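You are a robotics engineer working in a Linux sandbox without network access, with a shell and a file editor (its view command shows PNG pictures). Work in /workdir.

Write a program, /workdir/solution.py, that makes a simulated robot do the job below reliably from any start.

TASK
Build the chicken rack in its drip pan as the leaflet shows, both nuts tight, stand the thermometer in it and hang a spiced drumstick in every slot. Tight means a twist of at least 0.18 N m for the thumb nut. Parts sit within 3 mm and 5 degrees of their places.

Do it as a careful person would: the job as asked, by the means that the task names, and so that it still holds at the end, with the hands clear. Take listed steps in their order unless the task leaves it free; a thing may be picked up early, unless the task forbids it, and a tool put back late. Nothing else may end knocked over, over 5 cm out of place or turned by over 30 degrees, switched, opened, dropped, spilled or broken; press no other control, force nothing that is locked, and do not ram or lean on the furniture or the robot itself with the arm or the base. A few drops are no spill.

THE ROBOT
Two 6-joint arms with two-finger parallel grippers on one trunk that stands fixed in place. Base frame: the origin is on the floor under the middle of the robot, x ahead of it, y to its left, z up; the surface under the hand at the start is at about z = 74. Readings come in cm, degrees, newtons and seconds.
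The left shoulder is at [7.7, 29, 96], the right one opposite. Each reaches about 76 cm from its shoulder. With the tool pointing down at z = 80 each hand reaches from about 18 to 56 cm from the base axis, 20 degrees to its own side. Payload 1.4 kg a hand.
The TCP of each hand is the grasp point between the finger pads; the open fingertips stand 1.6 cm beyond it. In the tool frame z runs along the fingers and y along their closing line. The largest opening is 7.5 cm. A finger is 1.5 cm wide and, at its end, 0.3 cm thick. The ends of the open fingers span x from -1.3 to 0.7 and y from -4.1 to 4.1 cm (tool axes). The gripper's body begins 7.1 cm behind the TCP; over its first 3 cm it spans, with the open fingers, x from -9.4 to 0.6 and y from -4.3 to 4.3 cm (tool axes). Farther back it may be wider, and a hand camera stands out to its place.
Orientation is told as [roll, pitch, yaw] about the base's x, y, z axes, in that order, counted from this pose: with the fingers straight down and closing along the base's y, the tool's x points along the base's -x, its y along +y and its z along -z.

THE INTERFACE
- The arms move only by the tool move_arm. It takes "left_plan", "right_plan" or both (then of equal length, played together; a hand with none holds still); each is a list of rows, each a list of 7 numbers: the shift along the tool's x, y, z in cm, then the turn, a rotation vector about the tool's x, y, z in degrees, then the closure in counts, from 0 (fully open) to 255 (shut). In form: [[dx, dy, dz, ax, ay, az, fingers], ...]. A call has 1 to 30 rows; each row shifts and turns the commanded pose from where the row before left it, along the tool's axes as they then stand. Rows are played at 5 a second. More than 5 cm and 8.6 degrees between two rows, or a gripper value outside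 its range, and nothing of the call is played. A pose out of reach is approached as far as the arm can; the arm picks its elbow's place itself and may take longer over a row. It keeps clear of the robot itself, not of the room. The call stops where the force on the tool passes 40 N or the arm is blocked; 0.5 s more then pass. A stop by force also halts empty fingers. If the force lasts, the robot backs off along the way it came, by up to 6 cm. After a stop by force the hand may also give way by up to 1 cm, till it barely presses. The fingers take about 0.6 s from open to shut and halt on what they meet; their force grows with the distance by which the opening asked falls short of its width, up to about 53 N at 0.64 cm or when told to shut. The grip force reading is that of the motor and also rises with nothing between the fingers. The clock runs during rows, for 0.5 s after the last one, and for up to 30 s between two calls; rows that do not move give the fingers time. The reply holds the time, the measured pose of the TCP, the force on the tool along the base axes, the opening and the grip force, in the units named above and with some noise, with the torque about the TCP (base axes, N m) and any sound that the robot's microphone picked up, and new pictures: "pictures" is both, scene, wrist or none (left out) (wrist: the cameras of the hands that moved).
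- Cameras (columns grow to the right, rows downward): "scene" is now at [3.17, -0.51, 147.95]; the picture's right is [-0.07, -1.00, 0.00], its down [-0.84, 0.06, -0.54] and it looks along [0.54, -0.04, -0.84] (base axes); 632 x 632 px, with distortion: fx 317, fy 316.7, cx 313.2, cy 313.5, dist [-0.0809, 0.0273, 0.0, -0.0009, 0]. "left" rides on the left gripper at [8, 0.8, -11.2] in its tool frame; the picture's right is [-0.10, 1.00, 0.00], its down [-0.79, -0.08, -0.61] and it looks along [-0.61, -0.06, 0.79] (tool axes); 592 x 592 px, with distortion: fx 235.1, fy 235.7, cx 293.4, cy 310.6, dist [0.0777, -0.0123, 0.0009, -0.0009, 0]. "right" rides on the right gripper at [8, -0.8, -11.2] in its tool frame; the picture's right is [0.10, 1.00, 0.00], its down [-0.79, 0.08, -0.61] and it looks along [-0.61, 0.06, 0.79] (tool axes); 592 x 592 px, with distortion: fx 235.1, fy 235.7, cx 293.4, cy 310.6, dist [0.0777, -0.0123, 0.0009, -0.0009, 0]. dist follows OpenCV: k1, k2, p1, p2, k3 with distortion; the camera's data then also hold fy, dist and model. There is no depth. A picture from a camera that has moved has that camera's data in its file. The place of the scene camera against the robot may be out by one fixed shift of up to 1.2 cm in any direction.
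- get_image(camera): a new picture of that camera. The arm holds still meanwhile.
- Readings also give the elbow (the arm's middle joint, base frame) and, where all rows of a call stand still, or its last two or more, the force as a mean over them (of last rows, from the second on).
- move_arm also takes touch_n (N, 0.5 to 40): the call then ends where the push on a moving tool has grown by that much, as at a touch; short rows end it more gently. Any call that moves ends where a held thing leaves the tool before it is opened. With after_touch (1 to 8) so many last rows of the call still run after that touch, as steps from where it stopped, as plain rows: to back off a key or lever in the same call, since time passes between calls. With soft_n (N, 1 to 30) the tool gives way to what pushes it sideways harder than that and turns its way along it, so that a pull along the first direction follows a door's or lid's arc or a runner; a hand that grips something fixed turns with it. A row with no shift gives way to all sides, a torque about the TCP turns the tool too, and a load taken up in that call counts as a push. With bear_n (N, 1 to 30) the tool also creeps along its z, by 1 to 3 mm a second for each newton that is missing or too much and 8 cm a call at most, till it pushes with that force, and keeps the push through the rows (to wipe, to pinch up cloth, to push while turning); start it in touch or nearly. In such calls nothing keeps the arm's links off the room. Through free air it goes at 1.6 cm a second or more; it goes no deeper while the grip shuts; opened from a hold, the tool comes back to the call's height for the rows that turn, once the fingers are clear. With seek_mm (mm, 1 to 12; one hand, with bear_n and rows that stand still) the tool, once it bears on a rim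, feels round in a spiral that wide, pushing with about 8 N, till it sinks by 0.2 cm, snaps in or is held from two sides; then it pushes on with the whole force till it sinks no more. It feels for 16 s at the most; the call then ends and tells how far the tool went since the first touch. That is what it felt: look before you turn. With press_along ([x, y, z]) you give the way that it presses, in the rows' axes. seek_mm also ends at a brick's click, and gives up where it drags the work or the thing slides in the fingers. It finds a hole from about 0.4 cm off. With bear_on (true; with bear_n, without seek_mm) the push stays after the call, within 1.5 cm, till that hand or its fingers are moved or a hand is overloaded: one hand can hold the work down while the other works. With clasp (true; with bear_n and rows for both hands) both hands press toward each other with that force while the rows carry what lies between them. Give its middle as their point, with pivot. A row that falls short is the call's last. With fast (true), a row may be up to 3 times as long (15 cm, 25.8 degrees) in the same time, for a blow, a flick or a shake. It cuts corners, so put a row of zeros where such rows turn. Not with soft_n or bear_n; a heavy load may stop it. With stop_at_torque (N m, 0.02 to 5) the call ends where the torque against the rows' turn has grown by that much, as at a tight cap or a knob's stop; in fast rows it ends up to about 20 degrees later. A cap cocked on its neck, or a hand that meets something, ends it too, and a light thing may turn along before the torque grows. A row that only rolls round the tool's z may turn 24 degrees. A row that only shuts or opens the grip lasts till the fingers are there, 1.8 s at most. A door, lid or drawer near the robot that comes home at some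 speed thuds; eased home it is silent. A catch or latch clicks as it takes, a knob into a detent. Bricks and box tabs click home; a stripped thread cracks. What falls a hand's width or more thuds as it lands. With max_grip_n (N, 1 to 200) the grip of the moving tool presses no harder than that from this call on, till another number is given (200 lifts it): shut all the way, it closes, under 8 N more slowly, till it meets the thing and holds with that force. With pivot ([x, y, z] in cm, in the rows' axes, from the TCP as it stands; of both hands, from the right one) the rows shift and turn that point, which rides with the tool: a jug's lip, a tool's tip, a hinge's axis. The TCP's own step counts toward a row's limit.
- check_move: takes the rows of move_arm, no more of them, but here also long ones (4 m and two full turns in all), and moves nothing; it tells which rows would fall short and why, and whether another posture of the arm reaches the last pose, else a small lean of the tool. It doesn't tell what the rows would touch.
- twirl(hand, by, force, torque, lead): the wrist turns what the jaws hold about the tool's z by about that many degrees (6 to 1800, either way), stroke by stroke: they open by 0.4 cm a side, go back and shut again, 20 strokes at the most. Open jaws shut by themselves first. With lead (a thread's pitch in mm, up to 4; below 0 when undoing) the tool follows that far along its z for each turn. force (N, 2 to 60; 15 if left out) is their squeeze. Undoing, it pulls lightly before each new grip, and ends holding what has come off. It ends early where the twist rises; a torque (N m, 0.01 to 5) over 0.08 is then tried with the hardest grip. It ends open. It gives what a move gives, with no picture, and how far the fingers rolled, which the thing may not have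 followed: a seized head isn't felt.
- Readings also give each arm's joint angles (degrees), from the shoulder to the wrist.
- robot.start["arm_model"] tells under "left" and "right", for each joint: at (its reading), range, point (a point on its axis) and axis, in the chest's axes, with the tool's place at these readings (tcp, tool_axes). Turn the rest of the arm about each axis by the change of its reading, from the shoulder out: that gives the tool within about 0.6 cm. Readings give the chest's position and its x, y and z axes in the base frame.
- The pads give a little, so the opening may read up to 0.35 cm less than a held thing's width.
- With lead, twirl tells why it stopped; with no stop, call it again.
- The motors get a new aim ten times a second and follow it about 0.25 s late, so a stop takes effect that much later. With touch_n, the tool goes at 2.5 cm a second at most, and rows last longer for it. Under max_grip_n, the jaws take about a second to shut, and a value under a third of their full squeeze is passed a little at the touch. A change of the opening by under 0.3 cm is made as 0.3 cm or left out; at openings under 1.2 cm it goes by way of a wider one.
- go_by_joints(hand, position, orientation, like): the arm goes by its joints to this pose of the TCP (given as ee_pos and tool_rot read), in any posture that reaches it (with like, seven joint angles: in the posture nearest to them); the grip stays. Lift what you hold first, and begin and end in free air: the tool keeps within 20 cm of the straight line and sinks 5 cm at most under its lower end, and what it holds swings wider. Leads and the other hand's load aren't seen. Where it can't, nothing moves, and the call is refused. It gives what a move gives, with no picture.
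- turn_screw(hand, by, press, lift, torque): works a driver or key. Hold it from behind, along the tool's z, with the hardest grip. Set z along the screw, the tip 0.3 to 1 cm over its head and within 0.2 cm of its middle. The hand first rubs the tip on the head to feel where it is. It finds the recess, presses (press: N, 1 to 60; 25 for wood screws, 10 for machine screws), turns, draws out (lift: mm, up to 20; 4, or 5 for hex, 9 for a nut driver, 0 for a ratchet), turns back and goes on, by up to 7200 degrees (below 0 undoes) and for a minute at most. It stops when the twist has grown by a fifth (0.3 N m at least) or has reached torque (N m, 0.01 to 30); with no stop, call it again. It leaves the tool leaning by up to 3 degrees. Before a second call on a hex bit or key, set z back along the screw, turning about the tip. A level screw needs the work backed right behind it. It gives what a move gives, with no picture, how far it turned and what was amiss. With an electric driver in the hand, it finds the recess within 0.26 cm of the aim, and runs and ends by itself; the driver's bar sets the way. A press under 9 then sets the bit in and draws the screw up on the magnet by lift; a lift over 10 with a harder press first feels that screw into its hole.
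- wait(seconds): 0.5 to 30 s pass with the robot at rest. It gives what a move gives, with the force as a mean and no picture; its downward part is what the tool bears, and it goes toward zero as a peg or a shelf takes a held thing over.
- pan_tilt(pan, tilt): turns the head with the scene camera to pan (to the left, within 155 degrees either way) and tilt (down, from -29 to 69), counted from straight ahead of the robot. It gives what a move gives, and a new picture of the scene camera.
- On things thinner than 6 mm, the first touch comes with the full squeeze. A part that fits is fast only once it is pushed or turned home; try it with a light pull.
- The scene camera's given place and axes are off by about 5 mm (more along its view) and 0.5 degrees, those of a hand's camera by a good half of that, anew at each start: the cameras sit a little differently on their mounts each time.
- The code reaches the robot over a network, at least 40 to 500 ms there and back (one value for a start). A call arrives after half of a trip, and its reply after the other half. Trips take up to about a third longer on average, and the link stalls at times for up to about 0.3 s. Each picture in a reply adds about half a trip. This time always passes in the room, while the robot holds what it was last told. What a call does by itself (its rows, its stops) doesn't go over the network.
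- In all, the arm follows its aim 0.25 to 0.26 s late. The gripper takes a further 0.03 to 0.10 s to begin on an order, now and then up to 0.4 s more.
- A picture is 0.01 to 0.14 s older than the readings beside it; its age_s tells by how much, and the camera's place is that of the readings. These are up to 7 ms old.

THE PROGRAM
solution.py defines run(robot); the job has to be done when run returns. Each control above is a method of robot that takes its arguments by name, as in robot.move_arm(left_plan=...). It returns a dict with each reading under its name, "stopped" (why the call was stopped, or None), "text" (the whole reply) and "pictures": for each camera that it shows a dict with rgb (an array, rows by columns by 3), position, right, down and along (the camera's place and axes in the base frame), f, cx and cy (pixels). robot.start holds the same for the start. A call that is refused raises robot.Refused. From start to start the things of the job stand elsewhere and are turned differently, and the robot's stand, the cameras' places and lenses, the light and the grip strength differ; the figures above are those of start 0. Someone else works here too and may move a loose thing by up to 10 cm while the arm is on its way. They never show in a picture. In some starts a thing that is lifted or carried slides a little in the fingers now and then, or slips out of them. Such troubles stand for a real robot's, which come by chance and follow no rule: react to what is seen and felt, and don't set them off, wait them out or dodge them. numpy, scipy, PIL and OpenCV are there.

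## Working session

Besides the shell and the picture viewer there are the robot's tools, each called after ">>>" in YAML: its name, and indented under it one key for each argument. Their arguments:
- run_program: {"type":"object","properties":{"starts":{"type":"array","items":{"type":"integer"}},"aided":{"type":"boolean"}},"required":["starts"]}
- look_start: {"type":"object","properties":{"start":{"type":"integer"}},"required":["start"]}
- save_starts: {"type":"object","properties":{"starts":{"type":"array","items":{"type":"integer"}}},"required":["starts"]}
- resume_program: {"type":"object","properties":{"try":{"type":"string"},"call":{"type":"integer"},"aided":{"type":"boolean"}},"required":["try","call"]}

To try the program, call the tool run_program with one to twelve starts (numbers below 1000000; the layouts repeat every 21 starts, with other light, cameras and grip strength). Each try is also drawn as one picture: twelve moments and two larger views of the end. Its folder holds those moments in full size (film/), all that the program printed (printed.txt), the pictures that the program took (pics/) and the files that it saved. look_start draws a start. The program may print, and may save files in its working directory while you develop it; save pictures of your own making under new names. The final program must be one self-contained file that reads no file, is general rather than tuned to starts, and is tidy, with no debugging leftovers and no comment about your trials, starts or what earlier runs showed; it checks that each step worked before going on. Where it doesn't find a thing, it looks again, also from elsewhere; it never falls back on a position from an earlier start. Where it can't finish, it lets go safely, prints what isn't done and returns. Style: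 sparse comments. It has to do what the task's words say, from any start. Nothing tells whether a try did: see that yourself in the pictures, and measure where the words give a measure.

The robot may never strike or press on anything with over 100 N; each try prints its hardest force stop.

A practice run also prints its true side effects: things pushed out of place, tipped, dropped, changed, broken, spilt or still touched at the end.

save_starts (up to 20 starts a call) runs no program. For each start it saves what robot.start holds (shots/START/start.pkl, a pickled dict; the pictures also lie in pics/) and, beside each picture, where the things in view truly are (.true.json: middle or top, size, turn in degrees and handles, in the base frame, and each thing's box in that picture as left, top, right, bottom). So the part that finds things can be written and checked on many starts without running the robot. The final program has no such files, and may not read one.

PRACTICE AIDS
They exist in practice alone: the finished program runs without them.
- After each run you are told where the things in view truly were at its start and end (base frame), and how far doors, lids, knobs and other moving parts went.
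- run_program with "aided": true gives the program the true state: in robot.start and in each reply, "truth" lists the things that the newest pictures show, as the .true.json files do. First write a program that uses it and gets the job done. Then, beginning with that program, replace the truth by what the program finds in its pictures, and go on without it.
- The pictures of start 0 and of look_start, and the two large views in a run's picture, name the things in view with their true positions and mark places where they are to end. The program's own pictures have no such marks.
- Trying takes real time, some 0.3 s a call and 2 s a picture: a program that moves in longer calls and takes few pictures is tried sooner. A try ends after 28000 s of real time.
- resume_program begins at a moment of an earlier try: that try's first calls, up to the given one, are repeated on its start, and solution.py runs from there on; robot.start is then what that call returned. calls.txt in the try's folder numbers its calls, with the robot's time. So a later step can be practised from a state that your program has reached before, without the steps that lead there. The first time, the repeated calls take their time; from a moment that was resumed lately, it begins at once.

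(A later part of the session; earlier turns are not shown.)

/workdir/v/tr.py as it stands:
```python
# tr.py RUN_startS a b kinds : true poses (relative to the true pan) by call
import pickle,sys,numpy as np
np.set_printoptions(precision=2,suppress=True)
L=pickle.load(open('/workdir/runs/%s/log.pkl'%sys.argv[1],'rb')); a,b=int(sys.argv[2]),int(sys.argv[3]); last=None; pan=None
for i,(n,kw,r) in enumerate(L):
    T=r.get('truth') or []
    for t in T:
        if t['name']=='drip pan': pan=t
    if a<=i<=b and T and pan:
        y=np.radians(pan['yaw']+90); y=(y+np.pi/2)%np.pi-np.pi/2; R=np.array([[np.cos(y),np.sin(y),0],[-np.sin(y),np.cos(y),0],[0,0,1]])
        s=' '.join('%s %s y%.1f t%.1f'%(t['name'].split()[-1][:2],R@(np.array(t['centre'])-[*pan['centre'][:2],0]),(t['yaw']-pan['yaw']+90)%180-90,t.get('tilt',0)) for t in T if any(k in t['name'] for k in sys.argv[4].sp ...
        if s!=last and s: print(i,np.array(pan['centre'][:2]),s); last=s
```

```bash
cd /workdir && ls -la v/a.png; python v/tr.py 037_start105 140 290 brace | head -20
```

```text
-rw-r--r-- 1 agent agent 1664290 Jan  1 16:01 v/a.png
140 [43.8 -3.3] br [ 8.85 31.81 74.8 ] y7.0 t176.0
278 [43.8 -3.3] br [ 8.95 31.71 74.8 ] y7.0 t179.0
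279 [43.8 -3.3] br [ 9.05 31.72 78.2 ] y7.0 t179.0
281 [43.8 -3.3] br [14.62 38.22 91.7 ] y-13.0 t159.0
282 [43.8 -3.3] br [ 6.41 47.8  77.8 ] y1.0 t179.0
284 [43.8 -3.3] br [ 6.6  47.91 74.7 ] y1.0 t179.0
285 [43.8 -3.3] br [ 6.6  47.91 74.7 ] y1.0 t180.0
286 [43.8 -3.3] br [ 6.5  47.91 74.6 ] y1.0 t180.0
```

View /workdir/v/a.png

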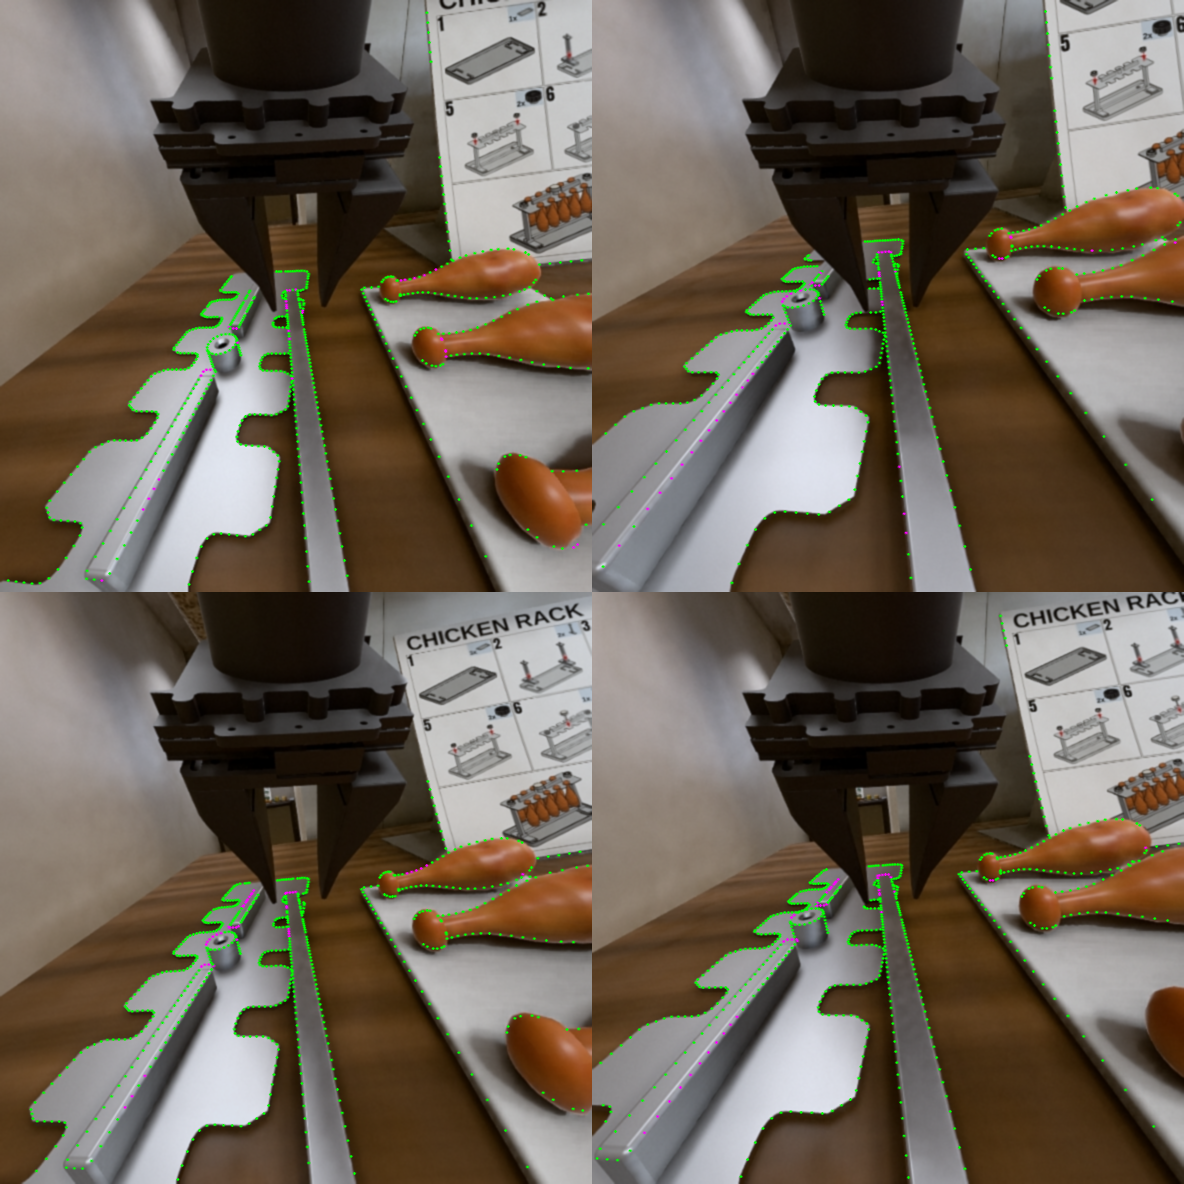

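```bash
cd /workdir && cat src/h_motion.py src/i_grasp.py
```

```text
# ---------------------------------------------------------------- moving

# By how many degrees a joint trails its aim: friction, its growth with the load, sag, a bias, and ripples of friction and bias.
DRAG = np.r_[0.38, 0.44, 0.42, 0.57, 0.65, 0.74, 0, 0.14, 0.14, 0.08, 0.19, 0, 0, -0.02, -0.03, -0.01, -0.09, 0, np.zeros(18)]
DRAG_SD = np.outer([0.08, 0.02, 0.015, 0.08, 0.07, 0.09], [0.8, 1, 1.3, 1.2, 1, 1.2]).ravel()
STRETCHED = 46  # with a straighter elbow the arm follows its aim unsteadily
RUN_UP = 0.7
STIFFNESS = np.radians([80, 80, 80, 10, 10, 10])
LEVER = np.radians([45, 45, 35, 24, 18, 10])
MARGIN = 3.0
SWAY = 1.0


class Trouble(Exception):
    """A step did not work and has to be tried afresh."""


class Dropped(Trouble):
    """The fingers no longer press on what they held."""


def eased(n):
    return 0.5 - 0.5 * np.cos(np.linspace(0, math.pi, n + 1)[1:])


class Arm:
    """Moves one arm between true poses, allowing for its errors and for the friction of its soft joints."""

    def __init__(self, robot, world, hand):
        self.robot, self.world, self.hand = robot, world, hand
        self.other = HANDS[hand == 'left']
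        self.closure = self.floor = 0
        self.drag, self.drag_doubt = np.r_[DRAG, 0], np.diag(np.r_[DRAG_SD, 0] ** 2)
        self.mishaps = []
        self.reply = robot.start

    @property
    def q(self):
        return self.world.joints(self.hand)

    @property
    def aim(self):
        return self.world.aim[self.hand]

    @property
    def tool(self):
        return self.world.pose(self.hand)

    @property
    def load(self):
        return self.world.held(self.hand)

    @property
    def width(self):
        return self.world.width[self.hand]

    @property
    def force(self):
        return np.array(self.reply[self.hand + '_force'])

    def solve(self, T):
        return inverse(self.hand, inv(self.world.base(self.hand)) @ T)

    def balls(self, hand, postures, own):
        T, points, axes = chain(hand, np.asarray(postures))
        centres = np.concatenate([arm_balls(hand, points, axes),
                                  own[:, :3] @ T[:, :3, :3].transpose(0, 2, 1) + T[:, None, :3, 3]], 1)
        return apply(self.world.base(hand), centres.reshape(-1, 3)), np.tile(np.r_[ARM_RADII, own[:, 3]], len(T))

    def clearance(self, postures, width=None, skip=(), load=None, apart=1.5, enough=MARGIN + 1):
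        """The least room about the arm and its load at each posture."""
        own = gripper_shape(round(self.width if width is None else width, 1)).balls
        allowed = self.allowed(postures, own, enough)
        if load:
            own = np.r_[own, np.c_[apply(load.local, load.shape.balls[:, :3]), load.shape.balls[:, 3]]]
        P, r = self.balls(self.hand, postures, own)
        room = STAND.distance(P, r + enough + 1)
        room = np.minimum(np.maximum(room - 1, np.minimum(room, r + 0.55)), P[:, 2] - self.floor)
        room.reshape(len(postures), -1)[:, :3] = ARM_RADII[:3] + enough
        for t in self.world.things:
            if t.known and t not in skip and t.parent != self.hand:
                room = t.shape.distance(apply(inv(self.world.pose(t)), P), room)
        if apart:
            Q, s = self.balls(self.other, [self.world.joints(self.other)], gripper_shape(OPEN).balls[::2])
            room = np.minimum(room, (cdist(P, Q) - s - apart).min(1))
        return np.minimum((room - r).reshape(len(postures), -1).min(1), allowed)

    def allowed(self, postures, own, enough):
        """The room before the robot halts a hand that, by the joints as read, comes near its body."""
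        T = forward(self.hand, postures - self.world.joint_error(self.hand, self.q))
        own = own[(own[:, 0] < 1) & (own[:, 2] < -4)]
        P = own[:, :3] @ T[:, :3, :3].transpose(0, 2, 1) + T[:, None, :3, 3]
        r = np.tile(own[:, 3] + 1.1, len(T))
        return (STAND.distance(P.reshape(-1, 3), r + enough) - r).reshape(len(T), -1).min(1)

    def wariness(self, postures):
        """A cost for postures near those in which something went wrong."""
        return sum(2 * np.exp(-np.linalg.norm((postures - q) * LEVER, axis=-1) / 9) for q in self.mishaps)

    def route(self, goal):
        """Postures that lead to the goal by straight moves of the joints, clear of everything."""
        ends, rng = np.array([self.q, goal]), self.world.rng
        room, ups, care = self.clearance(ends, load=self.load), forward(self.hand, ends)[:, 2, :3], 1.0

        def free(a, b):
            Q = np.linspace(a, b, 2 + int(norm((b - a) * LEVER) / 1.5))
            if self.load and cdist(forward(self.hand, Q)[:, 2, :3], ups).sum(1).max() > norm(ups[0] - ups[1]) + SWAY / care:
                return False
            away = np.linalg.norm((Q[:, None] - ends) * LEVER, axis=2)
            need = (np.minimum(0.7 * room, room - 0.1) + 0.12 * care * away).min(1)
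            return (self.clearance(Q, load=self.load) >= np.minimum(need, MARGIN * care)).all()

        def nearest(tree, q):
            return min(tree, key=lambda branch: norm((branch[-1] - q) * LEVER))

        if free(*ends):
            return [goal]
        trees = [[[ends[0]]], [[goal]]]
        for i in range(3000):
            mine, other, care = trees[i % 2], trees[1 - i % 2], max(0.25, 1 - i / 1500)
            aim = ends[0] + rng.random() * (goal - ends[0]) + rng.normal([0, -15, -5, 0, 0, 0], 8 + i % 121 / 4)
            if i % 6 < 2:
                aim = inverse(self.hand, shifted(forward(self.hand, mine[rng.integers(len(mine))][-1]), rng.normal([-6, 0, 3], 4)))
            branch = nearest(mine, aim)
            step = np.clip(aim, *LIMITS.T) - branch[-1]
            q = branch[-1] + step * min(1, rng.choice([5, 12, 30]) / (norm(step * LEVER) + 1e-6))
            if free(branch[-1], q):
                mine.append(branch + [q])
                rest = nearest(other, q)
                if free(q, rest[-1]):
                    path, short = (mine[-1] + rest[::-1])[::-1 if i % 2 else 1], []
                    while len(path) > 1:
                        path = path[next(k for k in range(len(path) - 1, 0, -1) if k == 1 or free(path[0], path[k])):]
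                        short.append(path[0])
                    return short
        raise Trouble('no free way for the %s arm' % self.hand)

    def call(self, control, **arguments):
        """Tells whether the arm fell short of its command."""
        try:
            self.reply = getattr(self.robot, control)(**arguments)
        except self.robot.Refused as refusal:
            raise Trouble(str(refusal)) from None
        self.world.read(self.reply)
        stopped, short = self.reply['stopped'], 'out of reach' in self.reply['text']
        if stopped or short:
            self.world.adrift = set(HANDS)
            self.world.aim.update({h: tool_pose(self.reply, h) for h in (HANDS if stopped else [self.hand])})
        if stopped:
            raise (Dropped if 'left the tool' in stopped else Trouble)(stopped)
        return short

    def rebase(self):
        """After a stop the commanded pose is not known, so it is set anew to the pose as read."""
        position, orientation, joints = (self.reply[self.hand + key] for key in ('_ee_pos', '_tool_rot', '_joint angles'))
        aim = tool_pose(self.reply, self.hand)
        with contextlib.suppress(Trouble):
            if not self.call('go_by_joints', hand=self.hand, position=position, orientation=orientation, like=joints):
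                self.world.aim[self.hand] = aim
                self.world.adrift.discard(self.hand)

    def play(self, aims, rest=0, **options):
        """Commands these poses in rows that are rounded as the robot rounds them, so that no error builds up."""
        if self.hand in self.world.adrift and aims:
            self.rebase()
        rows, before = [], self.aim
        for T in aims:
            step = gap(before, T)
            for left in range(1 + int(max(norm(step[:3]) / 4.9, norm(step[3:]) / 8.5) / (3 if options.get('fast') else 1)), 0, -1):
                rows.append(np.round(twist_of(inv(before) @ T) / left, 2))
                before = before @ twist(rows[-1])
        rows += [np.zeros(6)] * rest
        for k in range(0, len(rows), 30):
            plan = [[*map(float, row), self.closure] for row in rows[k:k + 30]]
            if self.call('move_arm', **{self.hand + '_plan': plan}, **options):
                if norm(gap(self.aim, before) / np.repeat([1, 5], 3)) > 2.5:
                    raise Trouble('the %s arm fell short' % self.hand)
                break
            self.world.aim[self.hand] = functools.reduce(np.matmul, map(twist, rows[k:k + 30]), self.aim)

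    def lead(self, q, side):
        """How the lead of the aim over each joint, as it slides to that side, depends on the drag."""
        burden = self.world.burden(self.hand, q) / STIFFNESS
        own = weight_torque(self.hand, q) / STIFFNESS
        terms = side, side * abs(own + self.drag[-1] * burden), own, np.ones(6), side, np.ones(6)
        return np.c_[np.hstack([np.diag(term) for term in terms]), -burden]

    def expect(self, mass):
        self.drag_doubt[-1] = self.drag_doubt[:, -1] = 0
        self.drag[-1], self.drag_doubt[-1, -1] = mass, (0.4 * mass) ** 2

    def learn(self, moved, run):
        """Updates the drag after a free move; run is how far each joint went since it last turned round."""
        keep = np.r_[np.ones(24), np.tile(np.exp(-abs(moved) / 25 - abs(moved).max() / 80 - 0.1 * (run != 0)), 2), 1]
        self.drag *= keep
        P = self.drag_doubt * np.outer(keep, keep) + np.diag((1 - keep ** 2) * np.r_[DRAG_SD, 0] ** 2)
        slid = (abs(run) > 0.9 * RUN_UP) & (self.q[2] > 36)
        H = self.lead(self.world.q[self.hand], np.sign(run))[slid]
        trail = (inverse(self.hand, self.aim) - inverse(self.hand, self.world.told[self.hand]))[slid]
        surprise, weight = trail - H @ self.drag, np.linalg.inv(H @ P @ H.T + 0.15 ** 2 * np.eye(len(H)))
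        untouched = surprise @ weight @ surprise < 30
        untouched or say('  touched %.0f' % (surprise @ weight @ surprise), surprise, self.force, self.q[2].round())  # DEV
        K = P @ H.T @ weight * untouched
        self.drag += K @ np.clip(surprise, -0.7, 0.7)
        self.drag[:-1] = np.clip(self.drag[:-1], DRAG - 4 * DRAG_SD, DRAG + 4 * DRAG_SD)
        self.drag_doubt = P - K @ H @ P

    def follow(self, path, rest=1, push=None, point=(0, 0, 0), **options):
        """Leads the joints through true postures, one for each row; a push, even of nought, means that it may touch."""
        world, hand = self.world, self.hand
        start, before, slack = world.q[hand], self.q, world.side[hand]
        frame = world.told[hand] @ inv(forward(hand, start))
        side, run, aims = np.zeros(6), np.zeros(6), []
        for true, force in zip(path, np.zeros((len(path), 3)) + (0 if push is None else push)):
            step, before = true - before, true
            run = np.where(run * step < 0, 0, run) + step
            side, slack = np.clip(side + step / 0.08, -1, 1), np.clip(slack + step / 0.05, -1, 1)
            q = true - world.joint_error(hand, true, slack)
            aim = q + self.lead(q, side) @ self.drag + force_torque(hand, q, force, point) / STIFFNESS
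            aims.append(frame @ forward(hand, np.clip(aim, LIMITS[:, 0] - 2.5, LIMITS[:, 1] + 2.5)))
        self.play(aims, rest, **options)
        self.learn(world.q[hand] - start, run * (push is None and hand not in world.adrift))

    def travel(self, goal):
        start = self.q
        for q in self.route(goal):
            rows = max(abs(q - start).max() / 4.5, norm((q - start) * LEVER) / 2.8)
            stops = np.linspace(start, q, 2 + int(rows / 22))
            for a, b in zip(stops, stops[1:]):
                self.follow([a + t * (b - a) for t in eased(3 + int(rows / (len(stops) - 1)))], 0)
            start = q

    def glide(self, goal, pace=0.7, push=None, point=(0, 0, 0)):
        """A slow straight move of the tool."""
        A, B = self.tool @ pose(point), goal @ pose(point)
        way = gap(A, B)
        steps = eased(3 + int(max(norm(way[:3]), norm(way[3:]) / 6) / pace))
        path = self.solve(np.array([between(A, B, t) @ inv(pose(point)) for t in steps]))
        if spare(path).min() < -5 and norm(gap(self.world.base(self.hand) @ forward(self.hand, np.clip(path[-1], *LIMITS.T)), goal)[:3]) > 1.2:
            raise Trouble('that is beyond the reach of the %s arm' % self.hand)
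        self.follow(path, 1, push, point)

    def shift(self, way):
        """Moves the tool straight, as far along the way as the arm reaches."""
        goals = np.array([shifted(self.tool, t * way) for t in np.linspace(1, 0.2, 9)])
        self.glide(goals[np.argmax(np.minimum(spare(self.solve(goals)).min(1), -3))])

    def rates(self, point):
        return jacobian(self.hand, self.q, apply(forward(self.hand, self.q), point))

    def settle(self, goal, point, within, along=Z, tries=5):
        """Corrects by as few joints as will do, until a point of the tool lies on the given line through its goal."""
        scale = np.eye(6)
        scale[:2, 2] = -along[:2] / along[2]
        scale /= np.array(within)[:, None] * (1 + 1.5 * ramp(self.q[2], STRETCHED + 4, STRETCHED - 4))
        first = abs(scale @ gap(self.tool, goal, point)).max()
        for k in range(tries):
            miss, J = scale @ gap(self.tool, goal, point), scale @ self.rates(point)
            if abs(miss).max() < 1 + 0.1 * k:
                break
            steps = [np.linalg.solve(J.T @ J + np.diag(reluctance), J.T @ miss)
                     for reluctance in itertools.product((0.1, 1e9), repeat=6)]
            scatter = 0.1 * np.linalg.norm(J, axis=0) * [1, 1.6, 2, 1.2, 1, 1] + 0.15
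            self.nudge(min(steps, key=lambda s: norm(np.r_[miss - J @ s, scatter[abs(s) > 1e-3], 0.2 * s])))
        return first

    def nudge(self, step):
        """A joint sticks in a short step, so it takes a run-up from the side from which it came last."""
        goal = self.q + step * min(1, 4 / (abs(step).max() + 1e-9))
        short = (abs(step) > 1e-3) & (abs(step) < RUN_UP)
        start = np.where(short, goal - np.copysign(RUN_UP + 0.5 * abs(step), self.world.side[self.hand]), self.q)
        self.follow([start] * (2 if short.any() else 0) + [start + t * (goal - start) for t in eased(3)])

    def dip(self, depth, point):
        """Lowers a point of the tool by the shoulder alone, so that no other joint slips."""
        step = -depth / self.rates(point)[2, 1] * np.eye(6)[1]
        self.follow([self.q + t * step for t in eased(4)], 1, 0 * Z)

    def stir(self, goal, point, size, force, swing=0):
        """Bears down lightly on a point of the tool and leads it round a growing spiral, turning to and fro."""
        give = 0.573 * (self.rates(point)[2] ** 2 / STIFFNESS).sum()
        t = np.linspace(0.1, 1, 27)
        u = t[:, None] * (Rz(1080 * t + self.world.rng.uniform(0, 360)) @ X)
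        u = np.r_[u, [0.3 * u[-1], 0 * Z]]
        push = force * np.cross(Z, u) * np.sign(size) - min(1.3 + 0.3 / give, 6) * Z
        turns = Rz(swing * np.sin(np.linspace(0, 2 * math.pi, len(u))))
        path = [pose(apply(goal, point) + v * size, R @ goal[:3, :3]) @ inv(pose(point)) for v, R in zip(u, turns)]
        self.follow(self.solve(np.array(path)), 1, push, point)

    def press(self, force, point=PAD):
        """Holds the posture and gives that force; with none, nothing springs when the fingers open."""
        self.follow([self.q], 0, force, point)

    def jaws(self, width, force=200):
        self.closure = int(np.clip(round(255 * (1 - width / OPEN)), 0, 255))
        self.play([], 1, max_grip_n=force)


# ---------------------------------------------------------------- choosing grips

BACK = 4.5
Grip = collections.namedtuple('Grip', 'pose width cost')
Reach = collections.namedtuple('Reach', 'cost spin away opening')


def fan(point, closing, width, depths, cost, step=8):
    """Grips on one point from all sides; a depth says how far beyond the TCP that point lies."""
    first = -X if closing[2] else -Z
    for a in range(0, 360, step):
        z = turn(a * closing) @ first
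        for y in (closing, -closing) if point[0] or point[1] else (closing,):
            for k, depth in enumerate(depths):
                yield Grip(pose(np.array(point) - depth * z, np.c_[np.cross(y, z), y, z]), width, cost + 0.4 * k)


GRIPS = {kind: [grip for line in lines for grip in fan(*line)] for kind, lines in {
    'pan': [((15.75, 0, 1.5), X, 0.3, [1.1], 0)] + [((x, 7.75, 1.5), Y, 0.3, [1.1], 1) for x in (-9, 0, 9)],
    'upright': [((0, 0, 14.6), Y, 4.0, [0.5], 0.5), ((0, 0, 14.6), X, 2.2, [0.5], 0.5), ((0, 0, 11.5), Y, 2.2, [0.5], 0),
                ((0, 0, 11.5), X, 1.0, [0.5], 0), ((0, 0, 6), Y, 2.2, [0.7], 0)],
    'brace': [((x, 0, 0.1), Y, 1.2, [1.1, 1.3], x / 3) for x in (0, 3, 6, 9)],
    'rail': [((x, 0, 1.2), Y, 0.8, [0.9, 1.2], x / 2 - 1.5) for x in (3, 5.5, 8)] + [((0, 0, 1.4), Y, 2.0, [0.8, 1.1], 1)],
    'nut': [((0, 0, 1.2), Y, 2.85, [0.8, 1.1], 0, 4)],
    'thermometer': [((0, 0, 3.55), Y, 3.6, [0.8], 0), ((1.1, 0, 3.55), Z, 1.2, [1.1], 2)]
    + [((0, 0, z), Y, 0.34, [1.0], 2 - z / 3) for z in (1.5, -1, -3)],
    'drumstick': [((0, 0, KNOB), Y, 2.25, [0.8], 0), ((0, 0, SHANK), Y, 1.25, [0.9], 2)],
    'block': [((0, 0, 4), closing, 5.0, [0.7], 0) for closing in (X, Y, -X, -Y)],
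}.items()}


def spins(kind, T):
    """The turns that make no difference to a thing."""
    if kind == 'block':
        return [pose()]
    if kind in ROUND:
        level = heading(T[2, :2])
        return [pose(R=Rz(level + a)) for a in range(0, 360, 12)]
    return [pose(R=Rz(a) @ Rx(b)) for a in (0, 180) for b in ((0, 90, 180, 270) if kind == 'brace' else (0,))]


def strain(q):
    """A cost for postures near the joints' ends, where nothing is left for corrections."""
    tight = np.maximum(1 - spare(q) / [10, 10, 20, 10, 25, 15], 0)
    return 3 * (tight ** 2).sum(-1) + ramp(q[..., 2], STRETCHED + 4, STRETCHED - 6)


def reaches(arm, thing, way, slack, grips):
    """For each of the grips with which the arm can lead the thing along a way and let go, how best to do it."""
    if not grips:
        return {}
    T, carried = way[-1], np.array(way[:-1]) @ inv(way[-1])
    names, grips, turns = list(grips), list(grips.values()), np.array(spins(thing.kind, T))
    which = np.array(list(itertools.product(range(len(grips)), range(len(turns)))))
    tools = T @ turns[which[:, 1]] @ np.array([g.pose for g in grips])[which[:, 0]]
    keep = np.flatnonzero(tools[:, 2, 2] < 0.2)
    keep = np.repeat(keep[spare(arm.solve(tools[keep])).min(1) > 0], 3)
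    which, tools = which[keep], tools[keep]
    back, across = -tools[:, :3, 2], tools[:, :3, 1]
    share = np.resize([0.5, 0, 1], len(keep))[:, None]
    away = unit((1 - share) * back + share * unit(Z - across[:, 2:] * across + 0.1 * back))
    stations = np.repeat(tools[:, None], 3 + len(carried), 1)
    stations[:, :3, :3, 3] += away[:, None] * [[0], [BACK / 2], [BACK]]
    stations[:, 3:] = carried @ stations[:, 3:]
    Q = arm.solve(stations)
    widths, best = np.array([g.width for g in grips])[which[:, 0]], {}
    for width in np.unique(widths):
        rows = np.flatnonzero((widths == width) & (spare(Q).min((1, 2)) > 0))
        balls, room = gripper_shape(round(width + slack, 1)).balls, np.full(len(rows), 2.5)
        for k in range(Q.shape[1]):
            if len(rows):
                free = arm.clearance(Q[rows, k], width + slack, [thing], apart=0, enough=2.5) - 0.6 * (k == 2)
                if k < 3:
                    M = inv(T) @ stations[rows, k]
                    P = balls[:, :3] @ M[:, :3, :3].transpose(0, 2, 1) + M[:, None, :3, 3]
                    own = thing.shape.distance(P.reshape(-1, 3), np.tile(balls[:, 3] + 1, len(rows)))
                    own = (own.reshape(len(rows), -1) - balls[:, 3]).min(1)
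                    free = np.minimum(free, np.maximum(own, 5 * own - 2.2))
                room = np.minimum(room, free)
                rows, room = rows[room > 0.5], room[room > 0.5]
        costs = strain(Q[rows]).max(1, initial=0) + 0.8 / room + 4 * across[rows, 2] ** 2 + 0.5 * (1 - back[rows, 2])
        for row, cost in zip(rows, costs + arm.wariness(Q[rows, 0])):
            i, k = which[row]
            if names[i] not in best or cost < best[names[i]].cost - 0.02:
                best[names[i]] = Reach(cost, turns[k], away[row], width + slack)
    return best


def sweep(arm, nut, centre, grip, elbow=0):
    """The widest range of headings, high to low, through which the arm can turn a nut with that grip."""
    headings = np.arange(0, 360, 4)
    Q = arm.solve(np.array([pose(centre, R) for R in Rz(headings)]) @ grip)
    free, clear = (spare(Q) > [3, 3, 7, 3, 12, 5]).all(1) & (Q[:, 2] > elbow), np.ones(len(Q), bool)
    if free.any():
        clear[free] = arm.clearance(Q[free], 4.2, [nut], apart=0, enough=1) > 0.45
    free &= clear & np.roll(clear, 1) & np.roll(clear, -1)
    steps, i = max((np.roll(free, -i).argmin() - 1, i) for i in range(len(free)))
    return headings[i] + 4 * steps, headings[i]


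def room_for(world, thing, T):
    """The least room between a thing in that pose and what else stands on the ground."""
    P, r = apply(T, thing.shape.balls[:, :3]), thing.shape.balls[:, 3]
    below = ('table', 'board') if (P[:, 2] - r).min() > TABLE + 0.6 else ('table',)
    others = [t for t in world.things if t.known and thing not in (t, t.parent) and t.kind not in below]
    return min((t.shape.distance(apply(inv(world.pose(t)), P), r + 5) - r).min() for t in others)


def resting_places(world, thing, rests):
    """Free places on the table, or for food on a board, in random order."""
    rng, balls = world.rng, thing.shape.balls
    for k in range(9000):
        T = pose((rng.uniform(23, 58), rng.uniform(-55, 50), TABLE), Rz(rng.uniform(0, 360))) @ rests[k % len(rests)]
        P = apply(T, balls[:, :3])
        feet = (P[P[:, 2] - balls[:, 3] < TABLE + 0.4, None] + 1.3 * circle(6)).reshape(-1, 3)
        height = BOARD if thing.kind == 'drumstick' and k < 7000 else 0
        if on_table(world, np.r_[P, feet], 3).all() and (ground(world, feet) == TABLE + height).all():
            if room_for(world, thing, shifted(T, height * Z)) > 2.2:
                yield shifted(T, height * Z)
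```

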